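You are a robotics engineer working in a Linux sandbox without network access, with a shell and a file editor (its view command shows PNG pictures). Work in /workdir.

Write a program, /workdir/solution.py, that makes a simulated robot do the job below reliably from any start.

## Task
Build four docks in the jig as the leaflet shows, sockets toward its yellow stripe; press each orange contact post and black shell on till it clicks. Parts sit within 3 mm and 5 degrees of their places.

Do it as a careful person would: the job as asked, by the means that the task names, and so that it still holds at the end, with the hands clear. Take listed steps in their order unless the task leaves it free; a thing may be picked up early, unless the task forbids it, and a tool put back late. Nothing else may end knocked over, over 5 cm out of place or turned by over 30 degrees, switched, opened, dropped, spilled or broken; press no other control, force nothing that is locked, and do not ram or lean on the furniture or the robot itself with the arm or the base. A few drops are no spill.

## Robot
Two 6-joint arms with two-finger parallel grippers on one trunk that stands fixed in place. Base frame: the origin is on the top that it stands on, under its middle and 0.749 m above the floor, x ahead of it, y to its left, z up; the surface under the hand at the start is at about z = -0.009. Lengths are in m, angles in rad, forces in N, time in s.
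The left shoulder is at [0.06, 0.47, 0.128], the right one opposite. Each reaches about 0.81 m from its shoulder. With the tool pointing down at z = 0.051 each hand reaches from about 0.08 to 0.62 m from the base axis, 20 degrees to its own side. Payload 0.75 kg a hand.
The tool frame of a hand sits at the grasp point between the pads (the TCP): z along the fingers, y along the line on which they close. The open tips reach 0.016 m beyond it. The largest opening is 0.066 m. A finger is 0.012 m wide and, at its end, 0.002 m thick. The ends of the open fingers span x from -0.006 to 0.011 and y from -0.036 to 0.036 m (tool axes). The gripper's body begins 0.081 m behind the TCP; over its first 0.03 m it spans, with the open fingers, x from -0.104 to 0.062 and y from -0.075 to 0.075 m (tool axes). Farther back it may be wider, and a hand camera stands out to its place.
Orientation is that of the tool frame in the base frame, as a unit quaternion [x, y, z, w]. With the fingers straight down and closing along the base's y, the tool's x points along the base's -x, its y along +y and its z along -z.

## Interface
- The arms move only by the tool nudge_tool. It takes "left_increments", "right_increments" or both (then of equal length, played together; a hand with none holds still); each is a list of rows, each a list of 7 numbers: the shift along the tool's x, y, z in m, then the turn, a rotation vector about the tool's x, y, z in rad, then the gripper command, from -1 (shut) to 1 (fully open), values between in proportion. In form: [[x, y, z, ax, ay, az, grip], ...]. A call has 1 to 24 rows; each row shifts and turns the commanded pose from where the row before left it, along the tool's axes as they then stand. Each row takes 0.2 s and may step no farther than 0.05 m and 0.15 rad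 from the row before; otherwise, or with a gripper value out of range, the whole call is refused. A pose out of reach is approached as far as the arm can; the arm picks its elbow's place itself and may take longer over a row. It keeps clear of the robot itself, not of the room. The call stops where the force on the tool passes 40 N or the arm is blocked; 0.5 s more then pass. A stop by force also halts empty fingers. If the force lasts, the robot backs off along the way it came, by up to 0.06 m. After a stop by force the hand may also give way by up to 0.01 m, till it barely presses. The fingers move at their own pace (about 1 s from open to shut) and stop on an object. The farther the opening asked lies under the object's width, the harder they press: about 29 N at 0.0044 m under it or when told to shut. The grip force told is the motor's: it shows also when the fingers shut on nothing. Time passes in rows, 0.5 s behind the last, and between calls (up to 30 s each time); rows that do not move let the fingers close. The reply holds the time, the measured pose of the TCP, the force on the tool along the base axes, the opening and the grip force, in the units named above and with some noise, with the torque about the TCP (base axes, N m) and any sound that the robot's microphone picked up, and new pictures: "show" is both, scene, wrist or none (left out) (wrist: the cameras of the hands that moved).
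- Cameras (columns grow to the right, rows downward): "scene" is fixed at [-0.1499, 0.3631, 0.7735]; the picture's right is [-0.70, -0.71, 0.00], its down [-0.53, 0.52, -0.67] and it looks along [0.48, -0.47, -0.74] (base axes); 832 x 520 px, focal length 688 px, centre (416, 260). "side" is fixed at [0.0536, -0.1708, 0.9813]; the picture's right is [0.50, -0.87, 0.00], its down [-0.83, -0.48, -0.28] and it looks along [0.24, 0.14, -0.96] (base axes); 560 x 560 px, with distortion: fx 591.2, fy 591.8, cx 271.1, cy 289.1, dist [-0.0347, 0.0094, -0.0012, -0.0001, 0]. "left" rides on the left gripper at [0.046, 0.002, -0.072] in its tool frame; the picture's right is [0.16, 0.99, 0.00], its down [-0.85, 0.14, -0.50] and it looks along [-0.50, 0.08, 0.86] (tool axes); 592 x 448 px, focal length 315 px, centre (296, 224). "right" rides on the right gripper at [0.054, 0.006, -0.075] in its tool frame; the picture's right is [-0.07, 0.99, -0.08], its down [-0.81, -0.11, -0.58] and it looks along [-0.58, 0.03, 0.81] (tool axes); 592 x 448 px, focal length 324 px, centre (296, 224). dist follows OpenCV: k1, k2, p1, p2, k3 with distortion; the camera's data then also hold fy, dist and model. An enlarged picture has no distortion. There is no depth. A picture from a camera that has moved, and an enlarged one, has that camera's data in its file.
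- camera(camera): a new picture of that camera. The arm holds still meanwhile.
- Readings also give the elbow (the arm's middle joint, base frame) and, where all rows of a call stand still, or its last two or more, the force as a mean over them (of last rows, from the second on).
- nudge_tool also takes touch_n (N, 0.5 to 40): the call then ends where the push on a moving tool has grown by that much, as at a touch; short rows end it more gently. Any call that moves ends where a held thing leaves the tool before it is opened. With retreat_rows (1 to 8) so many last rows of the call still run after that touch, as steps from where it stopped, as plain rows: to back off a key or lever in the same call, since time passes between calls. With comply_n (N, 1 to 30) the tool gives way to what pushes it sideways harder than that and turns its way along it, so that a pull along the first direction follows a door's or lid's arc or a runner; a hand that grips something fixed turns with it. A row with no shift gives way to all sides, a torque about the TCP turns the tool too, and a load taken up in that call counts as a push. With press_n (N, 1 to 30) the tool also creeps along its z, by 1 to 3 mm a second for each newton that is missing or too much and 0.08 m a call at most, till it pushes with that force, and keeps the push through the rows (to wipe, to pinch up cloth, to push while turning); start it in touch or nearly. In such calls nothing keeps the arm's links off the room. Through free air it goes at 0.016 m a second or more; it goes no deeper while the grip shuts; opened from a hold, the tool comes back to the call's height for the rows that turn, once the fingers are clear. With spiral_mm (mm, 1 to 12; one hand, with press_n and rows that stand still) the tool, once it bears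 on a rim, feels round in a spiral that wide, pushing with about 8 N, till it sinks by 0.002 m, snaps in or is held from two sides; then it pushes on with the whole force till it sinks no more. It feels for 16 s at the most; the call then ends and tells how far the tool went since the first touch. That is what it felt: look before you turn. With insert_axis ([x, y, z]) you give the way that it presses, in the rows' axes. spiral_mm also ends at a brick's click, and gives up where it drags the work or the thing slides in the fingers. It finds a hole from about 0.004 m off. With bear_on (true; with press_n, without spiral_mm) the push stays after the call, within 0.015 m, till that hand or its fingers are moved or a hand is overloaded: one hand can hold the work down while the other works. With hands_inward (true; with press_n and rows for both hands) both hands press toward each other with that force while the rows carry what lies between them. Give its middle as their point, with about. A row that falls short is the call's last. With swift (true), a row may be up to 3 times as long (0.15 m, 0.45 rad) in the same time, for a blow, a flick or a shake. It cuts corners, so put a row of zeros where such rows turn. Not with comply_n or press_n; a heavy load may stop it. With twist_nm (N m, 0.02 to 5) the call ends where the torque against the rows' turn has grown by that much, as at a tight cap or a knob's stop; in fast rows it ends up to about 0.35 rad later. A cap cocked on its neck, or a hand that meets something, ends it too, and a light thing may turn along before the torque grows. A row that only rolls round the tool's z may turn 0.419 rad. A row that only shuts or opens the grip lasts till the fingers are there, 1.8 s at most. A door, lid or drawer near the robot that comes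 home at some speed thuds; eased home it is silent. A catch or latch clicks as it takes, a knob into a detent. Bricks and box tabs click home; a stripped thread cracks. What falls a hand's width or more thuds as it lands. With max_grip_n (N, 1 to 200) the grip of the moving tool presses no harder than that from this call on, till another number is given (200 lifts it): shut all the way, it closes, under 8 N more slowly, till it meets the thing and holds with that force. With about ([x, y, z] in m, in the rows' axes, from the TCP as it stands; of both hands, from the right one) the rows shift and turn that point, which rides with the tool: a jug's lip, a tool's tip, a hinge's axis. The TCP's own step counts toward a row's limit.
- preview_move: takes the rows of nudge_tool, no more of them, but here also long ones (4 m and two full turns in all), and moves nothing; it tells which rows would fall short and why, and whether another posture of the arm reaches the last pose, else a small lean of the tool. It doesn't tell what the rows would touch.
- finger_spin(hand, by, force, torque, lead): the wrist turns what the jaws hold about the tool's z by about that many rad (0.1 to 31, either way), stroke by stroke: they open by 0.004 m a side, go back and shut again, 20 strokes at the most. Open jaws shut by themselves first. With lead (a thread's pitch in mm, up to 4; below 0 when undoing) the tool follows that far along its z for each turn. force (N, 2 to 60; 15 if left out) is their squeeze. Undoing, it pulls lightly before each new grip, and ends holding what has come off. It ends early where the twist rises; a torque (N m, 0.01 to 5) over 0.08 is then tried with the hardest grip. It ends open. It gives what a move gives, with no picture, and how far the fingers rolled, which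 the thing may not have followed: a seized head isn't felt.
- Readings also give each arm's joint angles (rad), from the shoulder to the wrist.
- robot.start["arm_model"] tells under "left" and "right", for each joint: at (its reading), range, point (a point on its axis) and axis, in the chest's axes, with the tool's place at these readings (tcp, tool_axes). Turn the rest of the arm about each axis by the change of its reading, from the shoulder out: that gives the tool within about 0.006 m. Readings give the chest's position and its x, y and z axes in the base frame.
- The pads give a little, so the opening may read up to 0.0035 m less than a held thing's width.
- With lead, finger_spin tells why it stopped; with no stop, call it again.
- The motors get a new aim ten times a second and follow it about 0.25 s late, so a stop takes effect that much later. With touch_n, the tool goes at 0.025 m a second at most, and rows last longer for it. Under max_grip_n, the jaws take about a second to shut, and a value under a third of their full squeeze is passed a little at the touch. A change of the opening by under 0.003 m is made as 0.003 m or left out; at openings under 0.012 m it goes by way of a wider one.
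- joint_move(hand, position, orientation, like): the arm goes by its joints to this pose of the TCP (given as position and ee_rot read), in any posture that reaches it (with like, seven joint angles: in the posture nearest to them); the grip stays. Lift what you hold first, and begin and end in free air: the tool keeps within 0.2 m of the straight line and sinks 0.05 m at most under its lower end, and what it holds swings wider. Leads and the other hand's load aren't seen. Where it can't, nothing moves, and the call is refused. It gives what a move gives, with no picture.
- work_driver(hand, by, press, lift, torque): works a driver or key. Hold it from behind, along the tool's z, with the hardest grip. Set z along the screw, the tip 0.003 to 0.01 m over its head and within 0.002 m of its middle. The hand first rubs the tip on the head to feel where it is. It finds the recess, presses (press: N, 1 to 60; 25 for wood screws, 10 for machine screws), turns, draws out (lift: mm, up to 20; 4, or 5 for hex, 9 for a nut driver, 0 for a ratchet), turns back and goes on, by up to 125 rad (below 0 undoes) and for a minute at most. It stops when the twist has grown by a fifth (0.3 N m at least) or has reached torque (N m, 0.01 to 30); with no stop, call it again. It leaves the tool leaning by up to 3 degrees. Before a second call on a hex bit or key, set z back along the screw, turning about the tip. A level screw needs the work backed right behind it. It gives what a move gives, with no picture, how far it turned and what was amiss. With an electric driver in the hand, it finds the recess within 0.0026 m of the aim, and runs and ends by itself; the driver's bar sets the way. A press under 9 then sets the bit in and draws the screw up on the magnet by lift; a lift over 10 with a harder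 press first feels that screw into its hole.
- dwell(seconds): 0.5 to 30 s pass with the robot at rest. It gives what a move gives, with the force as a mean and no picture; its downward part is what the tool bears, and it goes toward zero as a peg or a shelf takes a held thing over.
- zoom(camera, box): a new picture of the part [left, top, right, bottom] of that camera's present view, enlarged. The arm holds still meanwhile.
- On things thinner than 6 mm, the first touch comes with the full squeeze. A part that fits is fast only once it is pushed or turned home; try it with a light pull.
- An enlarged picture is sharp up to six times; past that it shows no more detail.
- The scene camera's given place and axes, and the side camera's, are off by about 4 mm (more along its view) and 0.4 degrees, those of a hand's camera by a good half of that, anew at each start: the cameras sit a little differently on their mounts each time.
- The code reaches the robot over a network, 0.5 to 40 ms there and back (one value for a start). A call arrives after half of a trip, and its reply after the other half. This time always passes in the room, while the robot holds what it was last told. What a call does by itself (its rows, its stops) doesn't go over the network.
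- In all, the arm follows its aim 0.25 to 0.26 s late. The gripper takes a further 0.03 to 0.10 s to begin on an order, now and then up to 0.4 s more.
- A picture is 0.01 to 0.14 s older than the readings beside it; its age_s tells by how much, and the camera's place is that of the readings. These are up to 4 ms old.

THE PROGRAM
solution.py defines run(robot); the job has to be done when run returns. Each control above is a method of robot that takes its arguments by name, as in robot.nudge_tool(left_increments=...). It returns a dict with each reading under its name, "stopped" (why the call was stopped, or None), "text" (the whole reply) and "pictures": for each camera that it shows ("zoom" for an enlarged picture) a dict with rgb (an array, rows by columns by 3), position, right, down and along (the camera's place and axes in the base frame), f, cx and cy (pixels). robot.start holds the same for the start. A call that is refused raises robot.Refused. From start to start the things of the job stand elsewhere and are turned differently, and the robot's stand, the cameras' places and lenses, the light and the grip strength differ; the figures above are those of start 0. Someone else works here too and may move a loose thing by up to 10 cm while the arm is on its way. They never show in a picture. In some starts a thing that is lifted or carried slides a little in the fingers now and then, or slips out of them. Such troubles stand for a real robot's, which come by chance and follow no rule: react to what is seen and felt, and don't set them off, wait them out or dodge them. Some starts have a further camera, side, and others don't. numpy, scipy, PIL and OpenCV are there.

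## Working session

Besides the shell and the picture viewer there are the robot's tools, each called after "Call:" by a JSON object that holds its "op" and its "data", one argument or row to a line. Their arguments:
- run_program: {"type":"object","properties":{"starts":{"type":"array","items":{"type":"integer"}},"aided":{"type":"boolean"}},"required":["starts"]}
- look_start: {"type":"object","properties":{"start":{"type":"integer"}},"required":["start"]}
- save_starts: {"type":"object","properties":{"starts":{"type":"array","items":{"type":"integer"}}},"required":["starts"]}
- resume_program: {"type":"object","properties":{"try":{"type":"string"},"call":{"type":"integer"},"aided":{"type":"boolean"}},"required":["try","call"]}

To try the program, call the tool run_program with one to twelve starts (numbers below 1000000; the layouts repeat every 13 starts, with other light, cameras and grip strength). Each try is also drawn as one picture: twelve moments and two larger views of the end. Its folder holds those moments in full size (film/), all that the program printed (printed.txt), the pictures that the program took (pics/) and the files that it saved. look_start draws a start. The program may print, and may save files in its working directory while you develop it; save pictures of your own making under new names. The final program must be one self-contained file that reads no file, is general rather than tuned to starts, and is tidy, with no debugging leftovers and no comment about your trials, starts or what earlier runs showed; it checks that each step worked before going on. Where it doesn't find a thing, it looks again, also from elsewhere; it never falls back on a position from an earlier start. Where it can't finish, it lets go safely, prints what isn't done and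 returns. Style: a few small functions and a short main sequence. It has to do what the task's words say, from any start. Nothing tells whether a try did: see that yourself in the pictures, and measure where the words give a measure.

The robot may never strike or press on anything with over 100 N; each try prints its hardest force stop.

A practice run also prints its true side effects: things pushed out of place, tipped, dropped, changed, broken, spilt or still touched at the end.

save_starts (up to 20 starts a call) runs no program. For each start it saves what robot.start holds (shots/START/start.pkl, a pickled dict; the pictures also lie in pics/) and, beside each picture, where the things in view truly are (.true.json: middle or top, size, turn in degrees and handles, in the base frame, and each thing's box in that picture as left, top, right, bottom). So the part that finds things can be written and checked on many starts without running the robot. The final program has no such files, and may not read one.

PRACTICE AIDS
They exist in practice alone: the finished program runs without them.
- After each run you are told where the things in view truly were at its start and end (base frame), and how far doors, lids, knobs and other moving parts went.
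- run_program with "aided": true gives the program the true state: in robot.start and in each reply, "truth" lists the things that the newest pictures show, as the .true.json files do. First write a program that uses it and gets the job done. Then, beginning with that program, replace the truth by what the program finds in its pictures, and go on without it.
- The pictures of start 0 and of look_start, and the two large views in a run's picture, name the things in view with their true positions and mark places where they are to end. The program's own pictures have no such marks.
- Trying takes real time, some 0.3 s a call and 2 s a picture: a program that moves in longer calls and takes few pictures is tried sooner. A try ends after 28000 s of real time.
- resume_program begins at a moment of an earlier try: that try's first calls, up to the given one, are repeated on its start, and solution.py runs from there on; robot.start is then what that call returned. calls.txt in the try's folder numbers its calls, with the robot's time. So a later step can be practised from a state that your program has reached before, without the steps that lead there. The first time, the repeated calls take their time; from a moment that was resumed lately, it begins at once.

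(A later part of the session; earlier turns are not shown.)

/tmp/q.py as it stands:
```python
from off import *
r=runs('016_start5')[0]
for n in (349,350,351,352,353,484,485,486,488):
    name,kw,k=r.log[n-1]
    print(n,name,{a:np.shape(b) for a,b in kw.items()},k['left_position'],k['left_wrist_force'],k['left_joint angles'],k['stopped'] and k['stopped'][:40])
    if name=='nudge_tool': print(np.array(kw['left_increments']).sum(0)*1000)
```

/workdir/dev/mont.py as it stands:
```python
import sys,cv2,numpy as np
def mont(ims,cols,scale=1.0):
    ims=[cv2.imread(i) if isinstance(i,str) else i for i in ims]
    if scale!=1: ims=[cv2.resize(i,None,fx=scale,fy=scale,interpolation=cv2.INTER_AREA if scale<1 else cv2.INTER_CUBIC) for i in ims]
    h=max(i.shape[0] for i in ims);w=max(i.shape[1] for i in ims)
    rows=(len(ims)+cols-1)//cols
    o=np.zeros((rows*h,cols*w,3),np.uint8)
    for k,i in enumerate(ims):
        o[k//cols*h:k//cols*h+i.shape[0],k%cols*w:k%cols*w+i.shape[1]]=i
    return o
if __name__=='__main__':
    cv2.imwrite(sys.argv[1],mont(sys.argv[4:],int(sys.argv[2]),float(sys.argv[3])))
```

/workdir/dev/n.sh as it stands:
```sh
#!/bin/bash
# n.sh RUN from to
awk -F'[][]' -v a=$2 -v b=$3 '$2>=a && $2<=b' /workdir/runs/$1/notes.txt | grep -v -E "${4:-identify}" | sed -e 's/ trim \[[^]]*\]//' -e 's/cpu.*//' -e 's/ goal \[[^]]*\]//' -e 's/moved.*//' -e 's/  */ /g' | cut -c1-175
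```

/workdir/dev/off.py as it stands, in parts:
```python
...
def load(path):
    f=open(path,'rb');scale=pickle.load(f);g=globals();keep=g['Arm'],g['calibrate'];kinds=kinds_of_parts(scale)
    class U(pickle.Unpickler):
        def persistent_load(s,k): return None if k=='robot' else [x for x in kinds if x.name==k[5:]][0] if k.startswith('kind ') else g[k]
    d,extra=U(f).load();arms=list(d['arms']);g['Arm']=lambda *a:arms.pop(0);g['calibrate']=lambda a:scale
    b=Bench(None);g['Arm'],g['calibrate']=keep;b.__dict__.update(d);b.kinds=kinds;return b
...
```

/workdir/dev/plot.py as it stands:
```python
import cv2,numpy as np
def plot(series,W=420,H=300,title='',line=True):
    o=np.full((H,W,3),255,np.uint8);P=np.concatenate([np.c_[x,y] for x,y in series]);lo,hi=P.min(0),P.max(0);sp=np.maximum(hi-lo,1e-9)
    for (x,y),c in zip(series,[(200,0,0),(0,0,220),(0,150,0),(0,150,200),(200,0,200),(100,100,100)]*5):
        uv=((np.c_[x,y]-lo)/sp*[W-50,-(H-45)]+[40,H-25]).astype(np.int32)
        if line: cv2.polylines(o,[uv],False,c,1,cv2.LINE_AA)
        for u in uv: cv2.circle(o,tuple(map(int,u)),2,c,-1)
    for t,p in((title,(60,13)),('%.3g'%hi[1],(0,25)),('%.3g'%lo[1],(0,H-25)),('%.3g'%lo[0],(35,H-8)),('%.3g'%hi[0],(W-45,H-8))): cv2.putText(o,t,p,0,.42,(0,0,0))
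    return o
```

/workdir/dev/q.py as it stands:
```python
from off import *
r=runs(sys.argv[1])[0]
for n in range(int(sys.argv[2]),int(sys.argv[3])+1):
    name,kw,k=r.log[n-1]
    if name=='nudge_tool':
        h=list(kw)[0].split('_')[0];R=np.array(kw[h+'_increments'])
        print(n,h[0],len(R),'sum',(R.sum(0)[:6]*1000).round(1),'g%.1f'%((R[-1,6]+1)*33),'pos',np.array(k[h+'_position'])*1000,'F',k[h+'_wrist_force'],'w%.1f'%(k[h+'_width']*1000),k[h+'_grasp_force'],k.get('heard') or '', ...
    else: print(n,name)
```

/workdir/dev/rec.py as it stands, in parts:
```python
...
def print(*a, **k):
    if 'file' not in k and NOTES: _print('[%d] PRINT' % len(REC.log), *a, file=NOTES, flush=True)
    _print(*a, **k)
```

View /workdir/runs/025_start27/film.png

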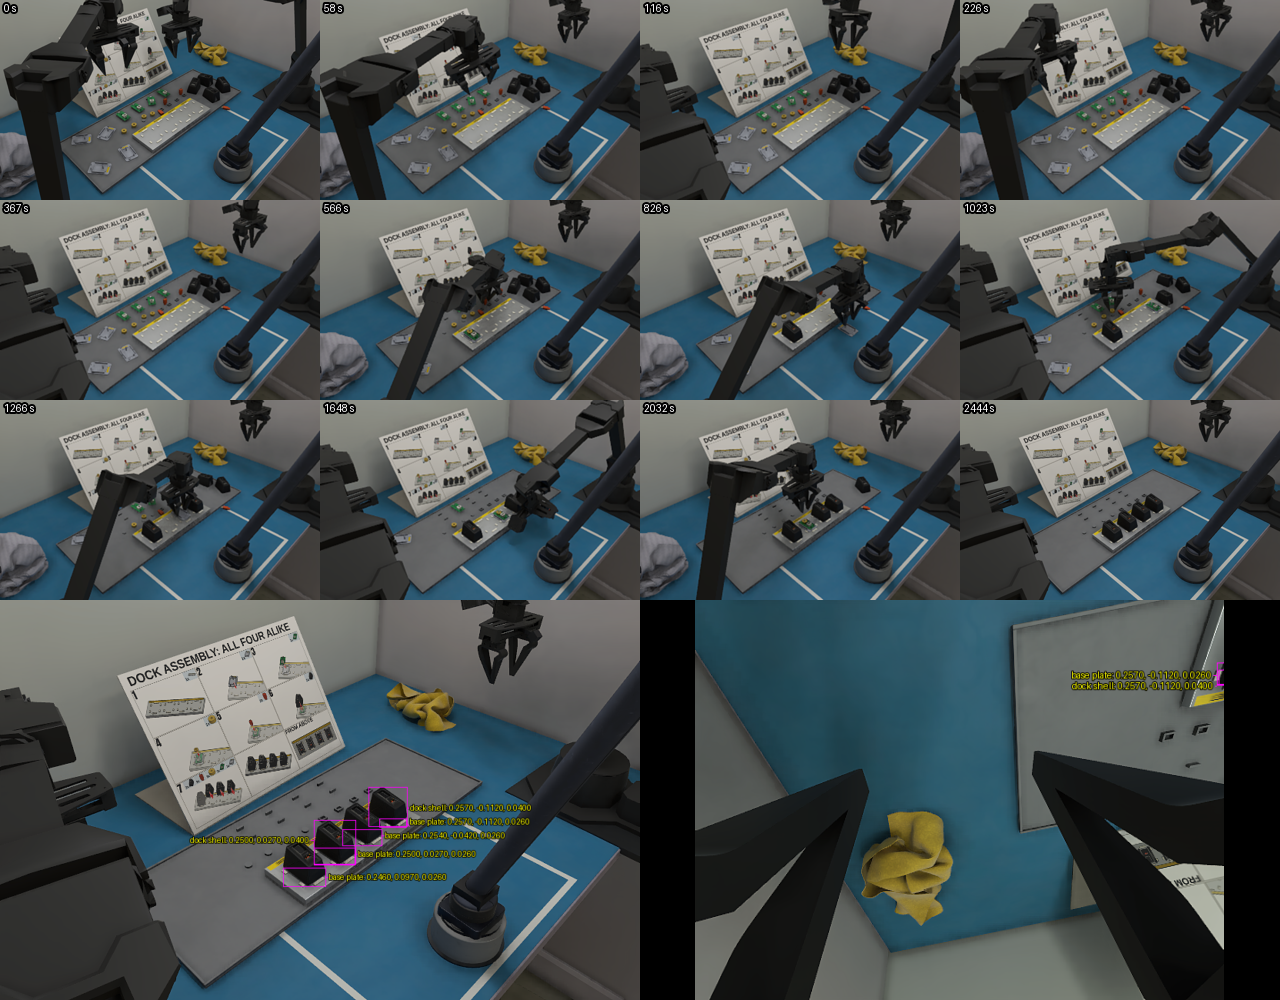

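```bash
cd /workdir/dev && python q.py 025_start27 447 452 | cut -c1-700; python - <<'E'
import pickle
r=pickle.load(open('../runs/025_start27/rec.pkl','rb'))
for n in (448,449,450):
    print(r['log'][n][0], r['log'][n][1]); print(r['log'][n][2]['text'][:900]); print()
E
echo 34; ./n.sh 025_start34 205 262; echo 32; ./n.sh 025_start32 505 525 XX; echo 29; ./n.sh 025_start29 383 400 XX
```

```text
447 r 17 sum [  5.7  -2.5  26.2  17.2   8.3 -13.1] g0.0 pos [ 253.1 -110.6   42.4] F [-0.1, 1.3, 4.7] w14.7 24.3  
448 zoom
449 r 4 sum [ -4.1   2.7 -10.4 -18.1 -12.2   7.6] g0.0 pos [ 253.2 -110.6   42.3] F [-1.0, 1.2, 2.4] w14.7 24.0  
450 r 4 sum [ 0.  0.  0.  0.  0. -0.] g21.1 pos [ 253.2 -110.7   42.5] F [-0.4, 0.1, 0.1] w17.7 0.0  stopped in row 1 (right hand): the force on the tool passed its limit 
451 r 4 sum [ 0.  0.  0.  0. -0.  0.] g21.1 pos [ 253.3 -110.7   42.6] F [-0.2, -1.9, 0.4] w21.6 0.0  
452 r 24 sum [-14.4   2.6 -67.6 -36.1 -23.8  14.2] g21.1 pos [ 253.8 -110.    99.4] F [0.2, 1.6, -4.2] w21.6 0.1  
nudge_tool {'right_increments': [[-0.0013750804946459142, 0.0009012168437925823, -0.003475389543728659, -0.0060464185603886665, -0.004075970161892456, 0.0025434339987393155, -1.0], [-0.0013732661765176316, 0.0008959706379836519, -0.0034812023252183007, -0.006049616770446993, -0.0040697505124772364, 0.0025483849848616223, -1.0], [-0.0013714494578367748, 0.0008907167483190506, -0.0034869958402791827, -0.006052819643033263, -0.00406351217859492, 0.0025533170091897634, -1.0], [0.0, 0.0, 6.217248937900877e-18, 7.77795007773581e-19, 9.289376547667634e-18, -4.415066388336051e-18, -1.0]]}
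time: 957.4
left_position: [0.2647, 0.4299, 0.2039]
left_ee_rot: [-0.002, 1.0, -0.003, 0.0]
left_wrist_force: [1.3, -0.2, 0.7]
left_moment: [-0.05, -0.12, 0.04]
left_width: 0.0426
left_grasp_force: 0.1
left_joint angles: [0.188, -0.499, 0.0, 2.124, 0.007, 1.515, 0.19]
left_elbow: [-0.0299, 0.4871, 0.42]
right_position: [0.2532, -0.1106, 0.0423]
right_ee_rot: [-0.05, 0.995, -0.01, 0.08]
right_wrist_force: [-1.0, 1.2, 2.4]
right_moment: [-0.05, 0.07, -0.05]
right_width: 0.0147
right_grasp_force: 24.0
right_joint angles: [1.152, 0.286, 0.0, 1.845, -0.183, 0.963, 1.152]
right_elbow: [0.118, -0.34, 0.3989]
right joints allow a turn about the tool's z of: [1.92, -4.189]
chest position: [-0.0001, 0.0001, 0.1279]
chest axes: [[1.0, 0.0, 0.0], [0.0, 1.0, 0.0], [0.0, 0.0, 1.0]]

nudge_tool {'right_increments': [[0.0, 0.0, 6.217248937900877e-18, 7.77795007773581e-19, 9.289376547667634e-18, -4.415066388336051e-18, -0.36001518759421414], [0.0, 0.0, 6.217248937900877e-18, 7.77795007773581e-19, 9.289376547667634e-18, -4.415066388336051e-18, -0.36001518759421414], [0.0, 0.0, 6.217248937900877e-18, 7.77795007773581e-19, 9.289376547667634e-18, -4.415066388336051e-18, -0.36001518759421414], [0.0, 0.0, 6.217248937900877e-18, 7.77795007773581e-19, 9.289376547667634e-18, -4.415066388336051e-18, -0.36001518759421414]], 'max_grip_n': 200}
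time: 958.1
left_position: [0.2647, 0.4295, 0.2039]
left_ee_rot: [-0.002, 1.0, -0.003, 0.0]
left_wrist_force: [0.6, 0.5, -0.1]
left_mean force: [0.25, 0.76, 0.31]
left_moment: [-0.03, -0.01, -0.01]
left_width: 0.0426
left_grasp_force: 0.0
left_joint angles: [0.19, -0.499, 0.0, 2.124, 0.005, 1.515, 0.192]
left_elbow: [-0.0299, 0.4871, 0.42]
right_position: [0.2532, -0.1107, 0.0425]
right_ee_rot: [-0.049, 0.996, -0.009, 0.078]
right_wrist_force: [-0.4, 0.1, 0.1]
right_mean force: [-0.43, 1.14, 4.7]
right_moment: [0.03, 0.02, -0.02]
right_width: 0.0177
right_grasp_force: 0.0
right_joint angles: [1.15, 0.284, 0.0, 1.845, -0.18, 0.963, 1.15]
right_elbow: [0.1178, -0.3411, 0.3991]
right joints allow a turn about the tool's z of: [1.92, -4.189]
chest position: [-0.0001, 0.0001, 0.1279]
chest axes: [[1.0, 0.0, 0.0], [0.0, 1.0, 0.0], [0.0, 0.0, 1.0]]
stops so far: 1, the hardest at 40 N
stopped i

nudge_tool {'right_increments': [[2.842170943040401e-17, 0.0, 8.215650382226158e-18, 1.0398341585263793e-18, -1.534466911275067e-17, 1.4892822903385758e-19, -0.36001518759421414], [2.842170943040401e-17, 0.0, 8.215650382226158e-18, 1.0398341585263793e-18, -1.534466911275067e-17, 1.4892822903385758e-19, -0.36001518759421414], [2.842170943040401e-17, 0.0, 8.215650382226158e-18, 1.0398341585263793e-18, -1.534466911275067e-17, 1.4892822903385758e-19, -0.36001518759421414], [2.842170943040401e-17, 0.0, 8.215650382226158e-18, 1.0398341585263793e-18, -1.534466911275067e-17, 1.4892822903385758e-19, -0.36001518759421414]], 'max_grip_n': 200}
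time: 959.4
left_position: [0.2647, 0.4295, 0.2039]
left_ee_rot: [-0.002, 1.0, -0.003, 0.0]
left_wrist_force: [-0.6, 0.8, -1.1]
left_mean force: [0.44, 0.38, -0.11]
left_moment: [-0.04, 0.02, -0.01]
left_width: 0.0426
left_grasp_force: 0.1
left_joint angles: [0.19, -0.499, 0.0, 2.124, 0.005, 1.515, 0.192]
left_elbow: [-0.0299, 0.4871, 0.42]
right_position: [0.2533, -0.1107, 0.0426]
right_ee_rot: [-0.049, 0.996, -0.009, 0.08]
right_wrist_force: [-0.2, -1.9, 0.4]
right_mean force: [-0.17, -1.55, -0.71]
right_moment: [0.15, 0.03, 0.07]
right_width: 0.0216
right_grasp_force: 0.0
right_joint angles: [1.15, 0.284, 0.0, 1.845, -0.183, 0.963, 1.154]
right_elbow: [0.1178, -0.3411, 0.3991]
right joints allow a turn about the tool's z of: [1.92, -4.189]
chest position: [-0.0001, 0.0001, 0.1279]
chest axes: [[1.0, 0.0, 0.0], [0.0, 1.0, 0.0], [0.0, 0.0, 1.0]]
stops so far: 1, the hardest at 40 N

34
[208] grip 0.0 got 17.8 (-154.5 87.8 -6.9 | -0.1 0.0 89.1)
[209] grip 0.0 got 17.3 (-154.4 87.9 -6.8 | -0.1 0.0 89.1)
[211] held ring (-154.3 87.7 2.4 | -0.4 0.1 -1.0) 0.96 
[215] miss [0.43 -0.04 22.37|-0.2 0.0 0.1] sc 0.91 0.84 0.68 0.87 slid 0.1 F(-0 1 2)
[217] miss [0.39 -0.08 14.80|-0.3 -0.2 0.3] sc 0.92 0.83 0.63 0.88 slid 0.1 F(1 -2 3)
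[219] held ring (-104.9 16.4 12.9 | 1.4 -0.9 -0.3) 0.45 
[223] held ring (-155.2 84.5 -0.3 | -20.8 -1.7 -2.4) 0.51 
[227] push 0 F(0 0 4) [-0.03 0.08 -0.18|-0.0 0.0 0.0] 
[228] grip 24.6 got 24.3 (-154.1 88.8 -6.4 | -0.2 -0.8 89.0)
[229] PRINT Setback: a ring has slipped.
[230] grip 24.6 got 24.3 (-154.0 90.0 17.0 | -0.2 -1.1 89.1)
[234] jig (0.5 -0.6 0.4 | 0.2 -0.1 -0.1) 0.91
[234] track board (-107.1 0.2 4.6 | -1.0 0.3 0.2) 0.95 
[234] refit plate (-107.6 -0.2 -0.2 | 0.0 -0.0 0.2) 0.80
[234] refit board (-107.0 0.2 5.4 | -0.1 0.0 0.1) 0.93
[243] CHECKPOINT ring nest 0 [4, 4, 4, 4, 4]
[243] PLAN ring 0 5.38 left (-153.4 86.6 -11.4 | 0.0 0.0 -8.3) grip (0.0 0.0 3.1 | 0.0 0.0 120.0) to (-107.8 10.8 6.9 | 0.0 0.0 -30.0) spare 14 
[246] PLAN ring 0 5.12 left (-153.0 86.0 -10.3 | -0.0 0.0 -1.0) grip (0.0 0.0 3.1 | 0.0 0.0 120.0) to (-107.8 10.8 6.9 | 0.0 0.0 -30.0) spare 14 
[248] grip 32.6 got 32.7 (-152.2 84.8 16.8 | -0.0 0.3 119.2)
[249] track ring (-152.8 85.9 -10.2 | -0.1 0.0 -0.6) 0.99 
[251] track ring (-152.6 85.8 -10.1 | -0.2 0.0 -0.3) 0.99 
[253] grip 0.0 got 17.5 (-152.6 85.4 -8.2 | 0.1 -0.1 120.1)
[254] grip 0.0 got 16.9 (-152.6 85.4 -8.2 | 0.0 0.0 119.5)
[256] held ring (-153.3 85.6 0.8 | 0.7 0.7 -0.5) 0.95 
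[260] miss [-0.49 2.10 21.58|-0.4 0.2 -0.0] sc 0.90 0.83 0.67 0.88 slid 0.1 F(0 -1 2)
[262] miss [-0.12 -0.15 14.36|-0.5 0.1 0.2] sc 0.92 0.84 0.64 0.88 slid 0.1 F(0 -2 2)
32
[507] identify post (203.3 -83.3 -14.1 | 90.2 -1.0 -130.2) 0.94 ok
[507] PLAN post 3 16.15 right (203.3 -83.3 -14.2 | 90.0 -0.0 -130.2) grip (-0.0 -1.0 15.6 | -90.0 90.0 0.0) to (145.4 -82.3 -15.1 | 90.0 -0.0 4.8) spare 9 
[513] grip 21.9 got 22.3 (192.2 -71.1 9.2 | 0.4 -0.3 -40.0)
[514] track post (214.3 -82.6 -9.2 | 90.0 -0.0 -130.4) 0.25 
[514] PRINT Setback: a post is not where it was.
[515] grip 22.3 got 22.3 (192.2 -71.1 9.2 | 0.4 -0.3 -40.0)
[522] jig (-0.1 -0.2 -1.0 | 0.4 -0.2 0.1) 0.95
[522] track board (102.1 1.0 4.5 | -1.1 0.1 -0.2) 0.94 
[522] refit plate (102.6 0.4 -0.2 | -0.0 0.0 -0.2) 0.79
[522] refit board (102.1 1.0 5.1 | -0.1 0.0 -0.1) 0.93
[522] refit ring (102.9 11.0 6.6 | 0.0 0.0 -30.2) 0.82
[525] identify post (92.9 67.4 -9.2 | 90.2 -0.8 92.1) 0.86 ok
29
[385] identify plate (-393.8 34.6 -21.5 | -0.1 -0.0 106.4) 0.94 ok
[385] PLAN plate 3 7.87 left (-393.8 34.3 -20.0 | -0.0 -0.0 106.4) grip (0.0 0.0 5.7 | 0.0 -24.0 90.0) to (106.4 0.0 0.0 | 0.0 0.0 0.0) spare 14 
[389] grip 50.3 got 50.4 (-380.1 38.4 18.5 | 0.2 -24.4 -163.7)
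[390] track plate (-404.0 26.8 -15.1 | -0.0 0.0 105.7) 0.18 
[390] PRINT Setback: a plate is not where it was.
[391] grip 50.4 got 50.4 (-380.1 38.4 18.5 | 0.2 -24.4 -163.7)
[399] identify post (131.5 56.7 -6.3 | 88.5 -0.4 145.8) 0.91 ok
```

```bash
cd /workdir/dev && cat see.py | head -30; python see.py 025_start34 217 219 223; python q.py 025_start34 217 224
```

```text
from off import *
r=runs(sys.argv[1])[0];K={k.name:k.shape for k in kinds_of_parts(r.scale)};K['jig']=jig_shape(r.scale);ims=[]
sc=float(os.environ.get('SC',.7))
for n in map(int,sys.argv[2:]):
    v=r.view(abs(n));it=[(K[d['kind']],v.camera@inv(d.get('cam',v.camera))@d['res'][0]) for d in r.of('track')+r.of('identify') if d['n']==abs(n)]
    ims.append(draw(v,it if n>0 else [],sc,text=str(n)))
show(ims,min(len(ims),int(2.9/sc)))
217 zoom
218 l 17 sum [-0.5  0.2 16.5 -1.7 -4.7  2.2] g0.0 pos [292.3  59.5  53.3] F [3.5, -2.9, 9.8] w17.3 28.2  
219 zoom
220 l 6 sum [ -8.3  -6.  -52.1  54.2 -50.6  -3.4] g0.0 pos [292.4  60.5  71.6] F [0.0, 0.8, -3.9] w17.3 28.8  
221 l 13 sum [-62.7  62.7  35.9 -42.1  56.3  12.2] g0.0 pos [368.3 101.1  56.7] F [-5.1, 5.9, -0.2] w17.3 28.4  
222 l 6 sum [  1.8   1.5  19.3 -10.7   1.5   3.1] g0.0 pos [369.8 100.5  42. ] F [1.6, -2.0, 2.6] w17.3 28.2  
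223 zoom
224 l 2 sum [-0.4 -1.1  1.6 -2.2  6.1 -0. ] g0.0 pos [369.7 100.5  39.6] F [0.4, -0.8, 2.2] w17.3 27.9  
```

View /tmp/a.png

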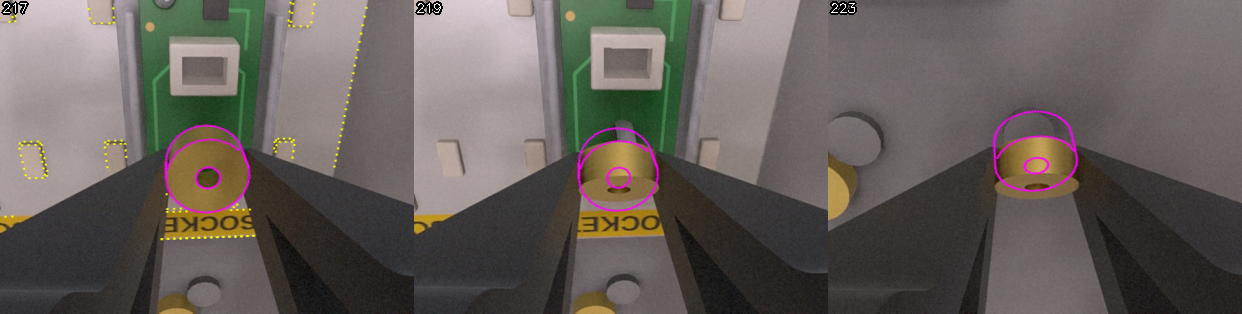

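```bash
cd /workdir && ls runs | tr '\n' ' '; ls shots | tr '\n' ' '; ls runs/025_start27/film; python - <<'E'
from PIL import Image
import glob
fs=sorted(glob.glob('/workdir/runs/02[25]_*/film.png'))[-12:]
W=Image.new('RGB',(4*400,3*330))
for i,f in enumerate(fs):
    im=Image.open(f).crop((40,600,440,930)); W.paste(im,(i%4*400,i//4*330))
W.save('/tmp/a.png'); print(fs)
E
```

```text
002_start0 003_start0 004_start0 005_start0 006_start0 006_start5 006_start8 007_start0 008_start0 008_start3 008_start8 009_start3 010_start3 011_start14 011_start15 011_start16 011_start17 011_start18 011_start19 011_start20 011_start21 011_start22 011_start23 011_start24 011_start25 012_start0 012_start5 013_start0 014_start0 015_start0 016_start0 016_start3 016_start5 017_start3 018_start3 019_start3 020_start3 021_start0 021_start1 021_start2 021_start3 021_start4 021_start5 022_start10 022_start11 022_start12 022_start4 022_start6 022_start7 022_start8 022_start9 023_start9 024_start9 025_start27 025_start29 025_start31 025_start32 025_start34 025_start35 025_start36 025_start38 0 1 10 11 12 13 14 15 16 17 18 19 2 3 4 5 6 7 8 9 00_0s.png
01_58s.png
02_116s.png
03_226s.png
04_367s.png
05_566s.png
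06_826s.png
07_1023s.png
08_1266s.png
09_1648s.png
10_2032s.png
11_2444s.png
['/workdir/runs/022_start6/film.png', '/workdir/runs/022_start7/film.png', '/workdir/runs/022_start8/film.png', '/workdir/runs/022_start9/film.png', '/workdir/runs/025_start27/film.png', '/workdir/runs/025_start29/film.png', '/workdir/runs/025_start31/film.png', '/workdir/runs/025_start32/film.png', '/workdir/runs/025_start34/film.png', '/workdir/runs/025_start35/film.png', '/workdir/runs/025_start36/film.png', '/workdir/runs/025_start38/film.png']
```

View /tmp/a.png

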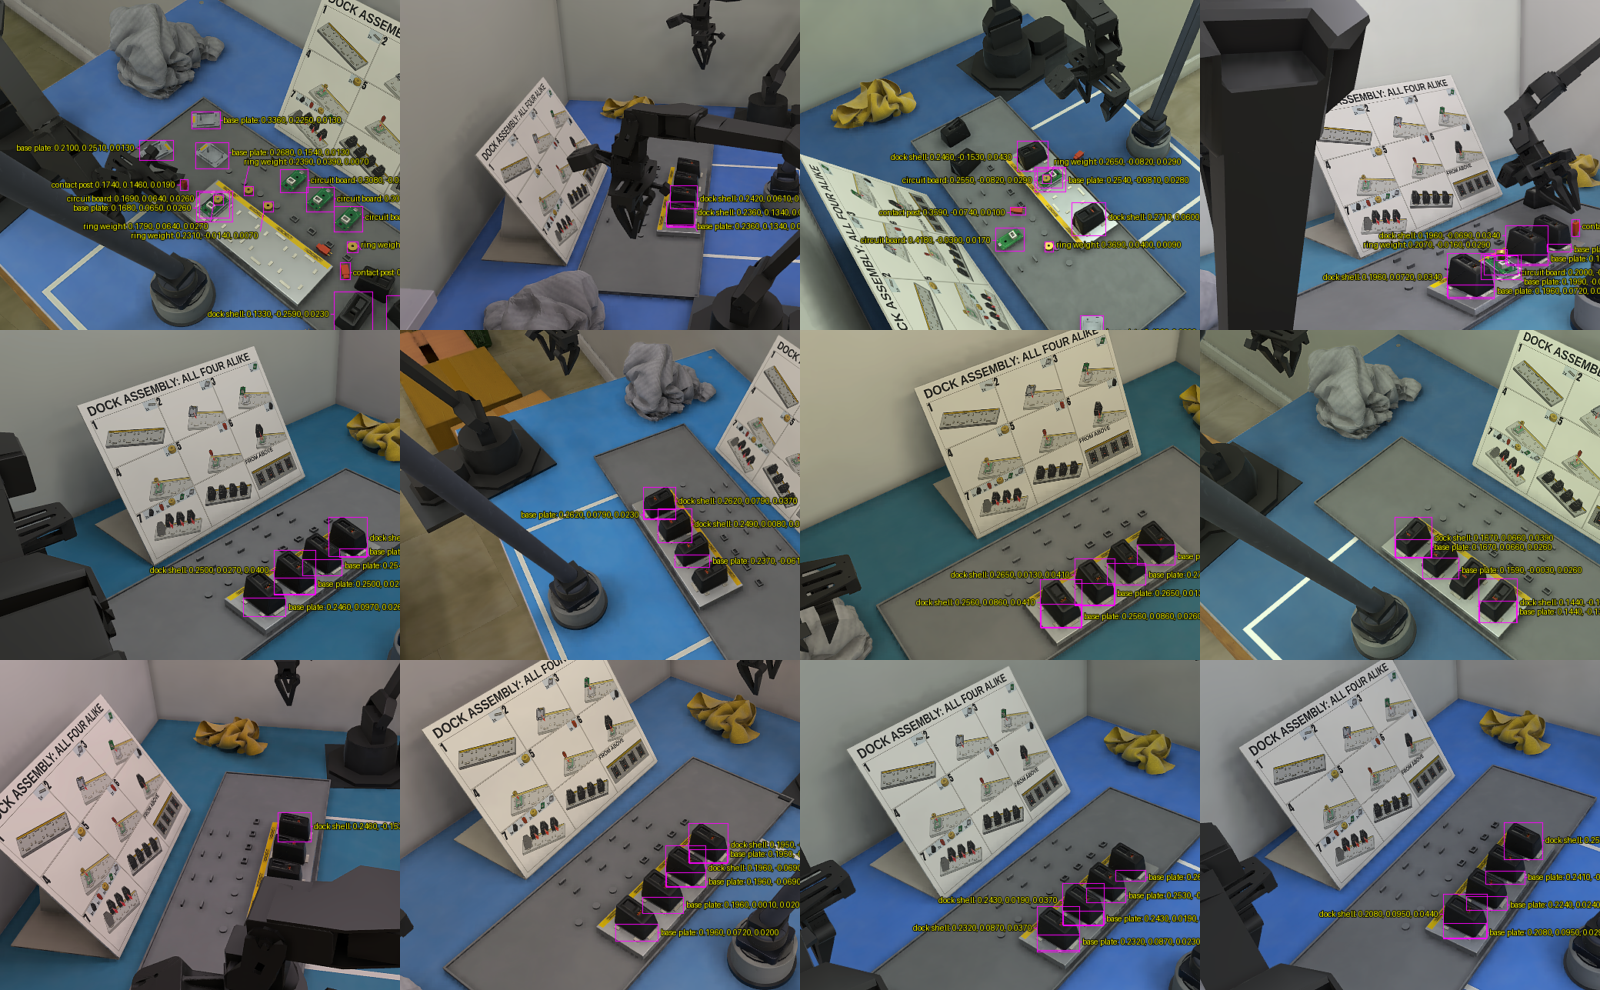

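```bash
cd /workdir && grep -h -i "setback\|slip" runs/02[1-5]*/printed.txt | cut -c1-90 | sed 's/[0-9]\+/N/g' | sort | uniq -c | sort -rn | head -40; python - <<'E'
import pickle,glob,re,collections
for f in sorted(glob.glob('runs/02[125]*/rec.pkl')):
    r=pickle.load(open(f,'rb')); ev=[]
    for n,(name,kw,rep) in enumerate(r['log']):
        h=rep.get('heard')
        if h and 'snap' not in str(h): ev.append((n+1,str(h)[:30]))
        s=rep.get('stopped')
        if s: ev.append((n+1,s[:80]))
    sl=[(m.group(1),m.group(2)) for l in open(f.replace('rec.pkl','notes.txt')) if (m:=re.match(r'\[(\d+)\].*slid ([0-9.]+)',l)) and float(m.group(2))>1.5]
    print(f.split('/')[1],len(r['log']),ev[:5],sl[:8])
E
```

```text
      2 Setback: a pose is out of the right arm's reach.
      1 Setback: the right arm stopped: stopped in row N (right hand): the force on the tool passe
      1 Setback: the right arm stopped: out of reach.
      1 Setback: the board in nest N has moved.
      1 Setback: a ring has slipped.
      1 Setback: a post is not where it was.
      1 Setback: a pose is out of the left arm's reach.
      1 Setback: a plate is not where it was.
      1 Nest N: a post has slipped; trying again.
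021_start0 1108 [(980, 'stopped in row 14 (right hand): the force on the tool passed its limit at 40 N (')] [('333', '3.7'), ('434', '2.1'), ('508', '3.2'), ('532', '3.9'), ('808', '3.7'), ('1080', '3.1')]
021_start1 807 [(709, 'stopped in row 2 (right hand): the force on the tool passed its limit at 42 N (t'), (774, 'stopped in row 2 (right hand): the force on the tool passed its limit at 40 N (t')] [('278', '2.1'), ('292', '3.4'), ('319', '1.7'), ('321', '3.4'), ('506', '2.8'), ('546', '2.7'), ('642', '2.5')]
021_start2 1139 [(630, 'stopped in row 1 (right hand): the force on the tool passed its limit at 162 N (')] [('193', '5.4'), ('292', '3.7'), ('461', '3.8'), ('764', '3.7'), ('1121', '3.7')]
021_start3 497 [(402, 'stopped in row 24 (left hand): the held thing left the tool; the commanded pose '), (497, 'stopped in row 22 (right hand): the arm was blocked (upper arm on something outs')] [('302', '1.8'), ('304', '3.5')]
021_start4 115 [(115, 'stopped in row 12 (right hand): the arm was blocked (upper arm on something outs')] []
021_start5 702 [(552, 'stopped in row 4 (right hand): the force on the tool passed its limit at 49 N (t')] [('253', '2.7'), ('255', '1.8'), ('308', '4.3'), ('527', '3.1'), ('530', '3.4')]
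022_start10 1440 [(1105, 'stopped in row 3 (right hand): the force on the tool passed its limit at 40 N (t')] [('330', '2.9'), ('617', '2.5'), ('619', '2.8'), ('672', '2.2'), ('914', '4.9')]
022_start11 1247 [] [('436', '2.9'), ('633', '2.6'), ('898', '2.0'), ('1208', '2.5')]
022_start12 512 [] [('284', '4.0')]
022_start4 1176 [(1013, 'stopped in row 7 (right hand): the force on the tool passed its limit at 50 N (t')] [('221', '1.7'), ('263', '5.8'), ('525', '3.4'), ('857', '3.0'), ('866', '2.1')]
022_start6 473 [] [('286', '5.8')]
022_start7 1243 [(380, 'stopped in row 2 (left hand): the force on the tool passed its limit at 40 N (th')] [('348', '1.8'), ('350', '2.6'), ('1214', '2.9'), ('1216', '2.4')]
022_start8 703 [] [('212', '8.8'), ('278', '2.4'), ('466', '4.1')]
022_start9 1121 [] [('294', '2.7'), ('431', '6.2'), ('506', '2.9'), ('794', '2.9')]
025_start27 1129 [(450, 'stopped in row 1 (right hand): the force on the tool passed its limit at 40 N (t')] [('324', '1.8'), ('562', '2.4'), ('831', '2.6'), ('1085', '1.9')]
025_start29 1328 [] [('318', '4.2')]
025_start31 1140 [] [('304', '3.4'), ('306', '2.9'), ('545', '2.8'), ('811', '2.5'), ('957', '3.2')]
025_start32 1189 [] [('388', '2.3')]
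025_start34 1084 [] [('338', '2.4'), ('530', '2.4'), ('617', '2.0'), ('760', '2.4')]
025_start35 1100 [] [('325', '3.2'), ('330', '2.7'), ('524', '2.8'), ('795', '2.6'), ('1063', '2.7')]
025_start36 1225 [] [('333', '2.8'), ('493', '2.8'), ('627', '3.1'), ('629', '2.8'), ('700', '2.3'), ('907', '3.2')]
025_start38 1062 [] [('278', '2.7'), ('759', '1.6')]
```

```bash
cd /workdir/dev && for a in "021_start2 627 631" "022_start10 1102 1106" "022_start4 1010 1014" "022_start7 377 381" "021_start1 707 710" "021_start5 550 553"; do echo == $a; python q.py $a | cut -c1-170; set -- $a; ./n.sh $1 $(($2-3)) $3 | tail -4; done
```

```text
== 021_start2 627 631
627 r 9 sum [11.6 -7.  13.9 22.5 14.2  4. ] g27.1 pos [ 374.4 -247.7   26.2] F [-5.8, -0.9, 6.1] w27.2 1.1  
628 r 2 sum [  2.9   3.    0.7 -10.5   9.5  27. ] g27.1 pos [ 374.3 -248.1   26.1] F [-2.8, -0.3, 6.6] w26.9 0.5  
629 r 2 sum [  0.1   1.2   0.4  -6.1  -0.8 -32.2] g27.1 pos [ 374.  -247.5   25.3] F [-4.3, -0.6, 10.0] w26.9 0.0  
630 r 4 sum [ 0.  0. -0.  0.  0. -0.] g0.0 pos [ 374.  -248.4   27.5] F [-0.7, 0.0, 1.4] w0.0 25.9  stopped in row 1 (right hand): the force on the tool passed its limit 
631 r 4 sum [ 0.  0. -0. -0. -0.  0.] g0.0 pos [ 374.1 -248.4   27.5] F [0.8, 0.4, 0.5] w0.0 25.3  
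[626] track post (159.5 86.5 -5.3 | 86.8 -10.6 70.9) 0.64 
[630] PRINT Nest 3: the right arm stopped: stopped in row 1 (right hand): the force on the tool passed its limit at 162 N (the readings are from after the stop); the commanded
[631] grip 0.0 got 0.0 (175.8 80.1 -1.4 | -12.9 -38.4 169.3)
== 022_start10 1102 1106
1102 r 4 sum [ -4.    3.    3.6  -2.  -28.8  19.8] g0.0 pos [240.3 -44.7  75.9] F [9.2, 11.7, 26.3] w0.0 16.7  
1103 r 4 sum [ -2.    3.1   3.2  -1.3 -22.8  13.9] g0.0 pos [236.9 -46.6  74.7] F [6.6, 9.9, 31.0] w0.0 16.5  
1104 r 4 sum [ -3.9   4.1   3.7  -7.2 -23.8  11.9] g0.0 pos [235.8 -47.5  74.3] F [9.3, 15.2, 34.6] w0.0 16.7  
1105 r 4 sum [ -2.    3.5   3.5  -4.2 -13.9   8.1] g0.0 pos [235.5 -48.8  75.1] F [-1.9, -4.5, -0.3] w0.0 0.0  stopped in row 3 (right hand): the force on the tool passed
1106 r 4 sum [-0.  0. -0. -0. -0.  0.] g0.0 pos [235.5 -48.9  75.1] F [-1.8, -4.7, -1.3] w0.0 0.1  
[1103] push 24 F(7 10 31) [1.22 -4.07 -1.21|-1.4 0.5 -0.8] 
[1104] push 27 F(9 15 35) [0.63 -1.38 -0.37|-0.6 0.6 -0.5] 
[1105] PRINT Nest 3: the right arm stopped: stopped in row 3 (right hand): the force on the tool passed its limit at 40 N (the readings are from after the stop); the commanded
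[1106] grip 0.0 got 0.0 (38.0 -11.4 43.9 | -5.1 5.6 -95.7)
== 022_start4 1010 1014
1010 zoom
1011 r 11 sum [ 1.5 -0.7 19.  -3.6  3.6 -8.7] g27.2 pos [ 128.7 -208.4   31.9] F [3.6, 0.8, 36.0] w27.4 0.9  
1012 zoom
1013 r 12 sum [ -0.7  -1.3  15.7  10.9   1.2 -11.9] g27.2 pos [ 127.8 -208.2   33.3] F [0.6, -1.1, 9.6] w27.0 0.3  stopped in row 7 (right hand): the force on the tool pa
1014 r 4 sum [ 0.  0. -0. -0.  0. -0.] g27.2 pos [ 127.6 -208.    33.4] F [-0.6, -2.3, 6.4] w27.0 0.1  
[1010] track post (216.2 -59.3 -8.2 | 90.1 -0.4 -163.8) 0.90 
[1012] track post (216.3 -58.9 -8.2 | 90.2 -0.6 -163.2) 0.91 
[1013] PRINT Nest 2: the right arm stopped: stopped in row 7 (right hand): the force on the tool passed its limit at 50 N (the readings are from after the stop); the commanded
[1014] grip 27.2 got 27.0 (203.9 -36.4 13.7 | 0.4 43.6 104.0)
== 022_start7 377 381
377 zoom
378 l 11 sum [  2.2  -2.7  25.   15.4  -8.9 -17.7] g50.9 pos [257.1 233.5  19.5] F [0.9, -0.9, 2.5] w51.0 0.0  
379 l 4 sum [ 0.  0.  0.  0. -0. -0.] g0.0 pos [256.7 234.1  18.9] F [1.1, -2.0, 1.9] w41.6 7.6  
380 l 4 sum [ 0.  0.  0.  0. -0. -0.] g0.0 pos [256.9 233.8  19.5] F [1.8, -1.1, 2.3] w38.6 32.6  stopped in row 2 (left hand): the force on the tool passed its limit a
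381 l 8 sum [ -2.9   7.3 -46.5 -43.2  -0.4  12.1] g0.0 pos [259.1 232.6  56.8] F [0.1, -0.4, -3.5] w38.6 32.8  
[374] track plate (-202.9 35.1 -15.5 | 0.1 -0.0 -156.3) 0.95 
[377] track plate (-203.1 35.1 -15.2 | 0.2 -0.1 -156.3) 0.93 
[379] grip 0.0 got 41.6 (-203.3 34.0 -11.6 | -0.2 -0.5 -66.2)
[380] PRINT Nest 2: the left arm stopped: stopped in row 2 (left hand): the force on the tool passed its limit at 40 N (the readings are from after the stop); the commanded po
== 021_start1 707 710
707 zoom
708 r 7 sum [ 1.1  2.9 13.6  4.   6.1 -6.1] g39.0 pos [ 187.5 -211.2   22.5] F [-5.7, -12.1, 38.3] w36.3 0.1  
709 r 2 sum [-0.7 -1.7  0.9 -3.7  2.9  2.5] g39.0 pos [ 186.5 -211.4   22.5] F [-1.4, -2.0, 8.2] w37.8 0.0  stopped in row 2 (right hand): the force on the tool passed it
710 r 4 sum [ 0.  0. -0.  0. -0. -0.] g39.0 pos [ 186.5 -211.4   22.5] F [-2.8, -1.6, 8.0] w38.1 0.0  
[704] track post (210.4 -87.8 -16.0 | 88.7 -2.0 -160.3) 0.98 
[707] track post (210.5 -87.6 -16.4 | 88.2 -2.4 -160.7) 0.97 
[709] PRINT Nest 3: the right arm stopped: stopped in row 2 (right hand): the force on the tool passed its limit at 42 N (the readings are from after the stop); the commanded 
[710] grip 39.0 got 38.1 (205.5 -74.7 -10.2 | -1.7 -2.5 -161.0)
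== 021_start5 550 553
550 r 4 sum [ 2.3 -2.6  5.1  7.3  7.9  1.1] g0.0 pos [ 274.7 -139.5   54.8] F [5.8, 9.5, 29.7] w12.7 33.0  
551 r 4 sum [ 1.9 -1.6  4.   7.4  5.8 -1.2] g0.0 pos [ 265.  -142.    42.7] F [0.5, 7.3, 25.3] w13.0 33.0  
552 r 4 sum [  8.5  -1.6  13.6  20.2  19.7 -14.2] g0.0 pos [ 264.8 -141.8   42.8] F [-1.0, -0.8, 6.8] w12.7 32.7  stopped in row 4 (right hand): the force on the tool pas
553 r 24 sum [-110.   -14.4  -25.7  -24.4  -54.5   -6.1] g0.0 pos [ 375.2 -144.4   80. ] F [-0.6, 0.8, 1.5] w12.7 33.1  
[549] push 27 F(3 6 27) [1.15 -1.52 -2.42|-0.2 0.0 -0.1] 
[550] push 30 F(6 10 30) [0.28 -0.85 -1.28|-0.1 -0.0 0.1] 
[551] push 33 F(0 7 25) [1.35 -10.40 -12.25|-1.6 -0.9 0.5] 
[552] PRINT Nest 4: the right arm stopped: stopped in row 4 (right hand): the force on the tool passed its limit at 49 N (the readings are from after the stop); the commanded 
```

```bash
cd /workdir/dev && ls -lt | head -40; cat off.py; python - <<'E'
import json,glob
f=sorted(glob.glob('/workdir/shots/3/pics/*.true.json'));print(f)
d=json.load(open(f[0]));print(json.dumps(d)[:1500])
E
```

```text
total 13904
-rw-r--r-- 1 agent agent     8920 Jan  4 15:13 rec.py
-rw-r--r-- 1 agent agent     1561 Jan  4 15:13 e.py
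-rw-r--r-- 1 agent agent       40 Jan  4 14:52 resume.txt
-rw-r--r-- 1 agent agent     1464 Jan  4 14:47 w6.py
-rw-r--r-- 1 agent agent      549 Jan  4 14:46 w5.py
-rw-r--r-- 1 agent agent     1311 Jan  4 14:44 w4.py
-rw-r--r-- 1 agent agent      292 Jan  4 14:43 ed.py
-rw-r--r-- 1 agent agent     1064 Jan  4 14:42 w3.py
-rw-r--r-- 1 agent agent     1057 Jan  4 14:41 w2.py
-rw-r--r-- 1 agent agent     1112 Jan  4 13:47 w1.py
-rw-r--r-- 1 agent agent      488 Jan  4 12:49 pl.py
-rw-r--r-- 1 agent agent      482 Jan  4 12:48 ids.py
-rw-r--r-- 1 agent agent      172 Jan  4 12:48 ck.sh
-rw-r--r-- 1 agent agent     4876 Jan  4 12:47 off.py
-rw-r--r-- 1 agent agent     1241 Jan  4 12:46 q9.py
-rw-r--r-- 1 agent agent      544 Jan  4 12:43 sl.py
-rw-r--r-- 1 agent agent     1215 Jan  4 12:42 b5.py
-rw-r--r-- 1 agent agent      903 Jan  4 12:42 st.py
-rw-r--r-- 1 agent agent      724 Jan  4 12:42 crop.py
-rwxr-xr-x 1 agent agent      251 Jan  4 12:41 n.sh
-rw-r--r-- 1 agent agent      512 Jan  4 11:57 q8.py
-rw-r--r-- 1 agent agent      885 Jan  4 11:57 q7.py
-rw-r--r-- 1 agent agent     1432 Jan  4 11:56 q6.py
-rw-r--r-- 1 agent agent      733 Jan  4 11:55 q5.py
-rw-r--r-- 1 agent agent      920 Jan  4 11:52 m7.py
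-rw-r--r-- 1 agent agent     1227 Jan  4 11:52 q4.py
-rw-r--r-- 1 agent agent      530 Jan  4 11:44 q3.py
-rw-r--r-- 1 agent agent     1106 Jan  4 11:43 q2.py
-rw-r--r-- 1 agent agent      312 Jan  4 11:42 qj.py
-rw-r--r-- 1 agent agent      485 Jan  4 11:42 q.py
-rw-r--r-- 1 agent agent      434 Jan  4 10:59 see.py
-rw-r--r-- 1 agent agent       40 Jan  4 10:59 mr.py
-rw-r--r-- 1 agent agent      535 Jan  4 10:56 s6.py
-rw-r--r-- 1 agent agent      414 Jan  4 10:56 s5.py
-rw-r--r-- 1 agent agent      698 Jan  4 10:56 s4.py
-rw-r--r-- 1 agent agent      552 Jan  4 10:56 s3.py
-rw-r--r-- 1 agent agent      954 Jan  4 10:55 s2.py
-rw-r--r-- 1 agent agent      849 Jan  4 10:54 s1.py
-rw-r--r-- 1 agent agent     3600 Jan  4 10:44 m6.py
import pickle,glob,sys,time,os,functools
sys.path.insert(0,'/workdir/dev')
from mont import mont
from plot import plot
for f in sorted(glob.glob('/workdir/src/*.py')): exec(compile(open(f).read(),f,'exec'))
np.set_printoptions(precision=2,suppress=True,linewidth=220)
def pp(T): return '(%.1f %.1f %.1f | %.1f %.1f %.1f)' % (*T[:3, 3], *Rotation.from_matrix(T[:3, :3]).as_euler('xyz', degrees=True))
def dd(d): return np.r_[d[:3], d[3:] / DEG]
class Run:
    def __init__(s,d):
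        s.dir=d;s.name=d.split('/')[-1].replace('_start','/');D=pickle.load(open(d+'/rec.pkl','rb'));s.start,s.log,s.data=D['start'],D['log'],D['data']
        s.views={x['n']:x for x in s.data if x['k']=='view'}
        s.scale=([x['scale'] for x in s.data if 'scale' in x]+[1])[0]
        s.files=dict(zip([i+1 for i,l in enumerate(s.log) if l[2].get('pictures')],sorted((f for f in glob.glob(d+'/pics/*.png') if '/000_' not in f),key=lambda f:int(f.split('/')[-1].split('_')[0]))))
    def of(s,k): return [x for x in s.data if x['k']==k]
    def picture(s,n):
        (c,p),=s.log[n-1][2]['pictures'].items();f=s.files[n]
        return dict(p,rgb=cv2.imread(f)[...,::-1].copy())
    def view(s,n):
        x=s.views[n];v=View(s.picture(n),x['cam'],[(finger_shape(x['w']+2.5),x['hand'])]);v.grey=x['grey'];return v
def runs(pat): return [Run(os.path.dirname(f)) for f in sorted(glob.glob('/workdir/runs/%s/rec.pkl'%pat))]
def draw(v,items,sc=1,crop=False,text='',cover=()):
    o=cv2.resize((255*(v.rgb[...,::-1]/255.)**.7).astype('uint8'),None,fx=sc,fy=sc,interpolation=cv2.INTER_CUBIC if sc>1 else cv2.INTER_AREA);U=[]
    for (S,T),c in zip(items,[(255,0,255),(0,255,255),(255,255,0),(0,0,255),(0,255,0)]*9):
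        uv=(v.edges(S,T,[*cover,*[i for i in items if i[0] is not S and i[0].radius<100]])[1]+.5)*sc-.5;U.append(uv)
        for a,b in uv: cv2.circle(o,(int(a*16),int(b*16)),8,c,-1,cv2.LINE_AA,4)
    if crop:
        uv=np.concatenate(U);a=np.maximum(uv.min(0)-15,0).astype(int);b=(uv.max(0)+15).astype(int);o=o[a[1]:b[1],a[0]:b[0]].copy()
    for i,t in enumerate(text.split('\n')): cv2.putText(o,t,(2,12+13*i),0,.42,(0,0,0),3);cv2.putText(o,t,(2,12+13*i),0,.42,(255,255,255))
    return o
def show(ims,cols,sc=1,f='/tmp/a.png'): cv2.imwrite(f,mont(ims,cols,sc))
def resid(v,S,T,cover=(),R=None):
    eye=v.camera[:3,3];pts,px,nr,w=v.edges(S,T,cover);k=v.per_mm(apply(T,S.middle));R=R or max(3,.4*k)
    off,cnt=v.steps(px,nr,R);L=cnt*np.exp(-.5*(off/(R/3))**2);W=L.sum(1);m=(L*off).sum(1)/(W+1e-9);w=w*W/(W+.25)
    loc=apply(inv(v.camera),pts);pull=np.c_[nr,-(nr*loc[:,:2]).sum(1)/loc[:,2]]*v.focal/loc[:,2:]@v.camera[:3,:3].T
    return pts,np.c_[pull,np.cross(pts-T[:3,3],pull)],m,w*(3/R)**2
def bundle(build,par,free,obs,its=5,step=1.,doubt=(10,10,10,.1,.1,.1),reach=.6,**kw):
    """obs: [view, pose, scale, cover]"""
    from scipy.spatial import cKDTree
    par=dict(par);p0=dict(par);T0=[o[1] for o in obs]
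    for it in range(its):
        ed=lambda p:np.concatenate([edges_of(np.array(x)) for x in build(**p)])[:,:2]
        E=ed(par);cnt=np.maximum(1,(norm(E[:,1]-E[:,0],axis=1)/step).round().astype(int));al=np.concatenate([(np.arange(c)+.5)/c for c in cnt])[:,None]
        def pts(E): E=np.repeat(E,cnt,0);return E[:,0]+al*(E[:,1]-E[:,0])
        P=pts(E);dP=np.array([(pts(ed({**par,k:par[k]+1e-3}))-P)/1e-3 for k in free]);tree=cKDTree(P)
        A=np.eye(len(free))*2.;B=np.array([p0[k]-par[k] for k in free])*.5;sc=[];rs=[]
        for o,t0 in zip(obs,T0):
            v,T,s,cov=o;S=Shape(build(**par),s,step,**kw);T,x=v.fit(S,T,reach,doubt,cov);o[1]=T;sc.append(x)
            X,J,m,w=resid(v,S,T,cov);i=tree.query(apply(inv(T),X)/s)[1];rs.append(np.sqrt((w*m*m).sum()/w.sum()))
            Pr=np.diag(np.array(doubt,float)**-2)*4
            Jp=np.einsum('nk,pnk->np',J[:,:3]@T[:3,:3],dP[:,i])*s;Hi=inv(J.T@(J*w[:,None])+Pr);C=Jp.T@(J*w[:,None])
            A+=Jp.T@(Jp*w[:,None])-C@Hi@C.T;B+=Jp.T@(w*m)-C@Hi@(J.T@(w*m)+Pr@between(T,t0))
        for k,x in zip(free,np.linalg.solve(A,B)): par[k]+=x
    print(', '.join('%s=%.2f(%.2f)'%(k,par[k],e) for k,e in zip(free,np.sqrt(np.diag(inv(A))))),'score',np.mean(sc).round(3),'rms',np.mean(rs).round(3))
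    return par
class FakeRobot:
    Refused=KeyError
    def __init__(s,start): s.start=start
def load(path):
    f=open(path,'rb');scale=pickle.load(f);g=globals();keep=g['Arm'],g['calibrate'];kinds=kinds_of_parts(scale)
    class U(pickle.Unpickler):
        def persistent_load(s,k): return None if k=='robot' else [x for x in kinds if x.name==k[5:]][0] if k.startswith('kind ') else g[k]
    d,extra=U(f).load();arms=list(d['arms']);g['Arm']=lambda *a:arms.pop(0);g['calibrate']=lambda a:scale
    b=Bench(None);g['Arm'],g['calibrate']=keep;b.__dict__.update(d);b.kinds=kinds;return b
def states(run): return sorted(glob.glob('/workdir/runs/%s/state_*.pkl'%run),key=lambda f:int(f.split('_')[-1][:-4]))
['/workdir/shots/3/pics/000_left.true.json', '/workdir/shots/3/pics/000_right.true.json', '/workdir/shots/3/pics/000_scene.true.json', '/workdir/shots/3/pics/000_side.true.json']
{"time_s": 0.0, "things": [{"name": "base plate", "centre": [0.3, 0.172, 0.009], "size": [0.041, 0.062, 0.019], "yaw": -120.0, "tilt": 0, "foot_top_z": [0.0, 0.019], "box": [315, 59, 371, 123]}, {"name": "circuit board", "centre": [0.414, 0.047, 0.012], "size": [0.029, 0.054, 0.01], "yaw": -101.0, "tilt": 0, "foot_top_z": [0.007, 0.017], "box": [230, 155, 255, 193]}, {"name": "ring weight", "centre": [0.342, 0.102, 0.004], "size": [0.018, 0.018, 0.008], "yaw": -10.0, "tilt": 0, "foot_top_z": [0.0, 0.008], "box": [276, 117, 290, 133]}, {"name": "base plate", "centre": [0.349, 0.355, 0.004], "size": [0.041, 0.062, 0.019], "yaw": 6.0, "tilt": 0, "foot_top_z": [-0.006, 0.013], "box": [435, 122, 487, 153]}, {"name": "circuit board", "centre": [0.401, -0.021, 0.012], "size": [0.029, 0.054, 0.01], "yaw": -101.0, "tilt": 0, "foot_top_z": [0.007, 0.017], "box": [180, 144, 203, 183]}, {"name": "ring weight", "centre":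 [0.348, 0.065, 0.008], "size": [0.018, 0.018, 0.008], "yaw": -101.0, "tilt": 0, "foot_top_z": [0.004, 0.011], "box": [246, 121, 261, 138]}, {"name": "base plate", "centre": [0.38, 0.178, 0.009], "size": [0.041, 0.062, 0.019], "yaw": -137.0, "tilt": 0, "foot_top_z": [0.0, 0.019], "box": [310, 131, 361, 177]}, {"name": "circuit board", "centre": [0.389, -0.089, 0.012], "size": [0.029, 0.054, 0.01], "yaw": -101.0, "tilt": 0, "foot_top_z": [0.007, 0.017], "box": [121, 131, 148, 160]}, {"name": "ring weight", "centre": [0.34, 0.021, 0.008], "size": [0.018, 0.018, 0.008], "yaw"
```

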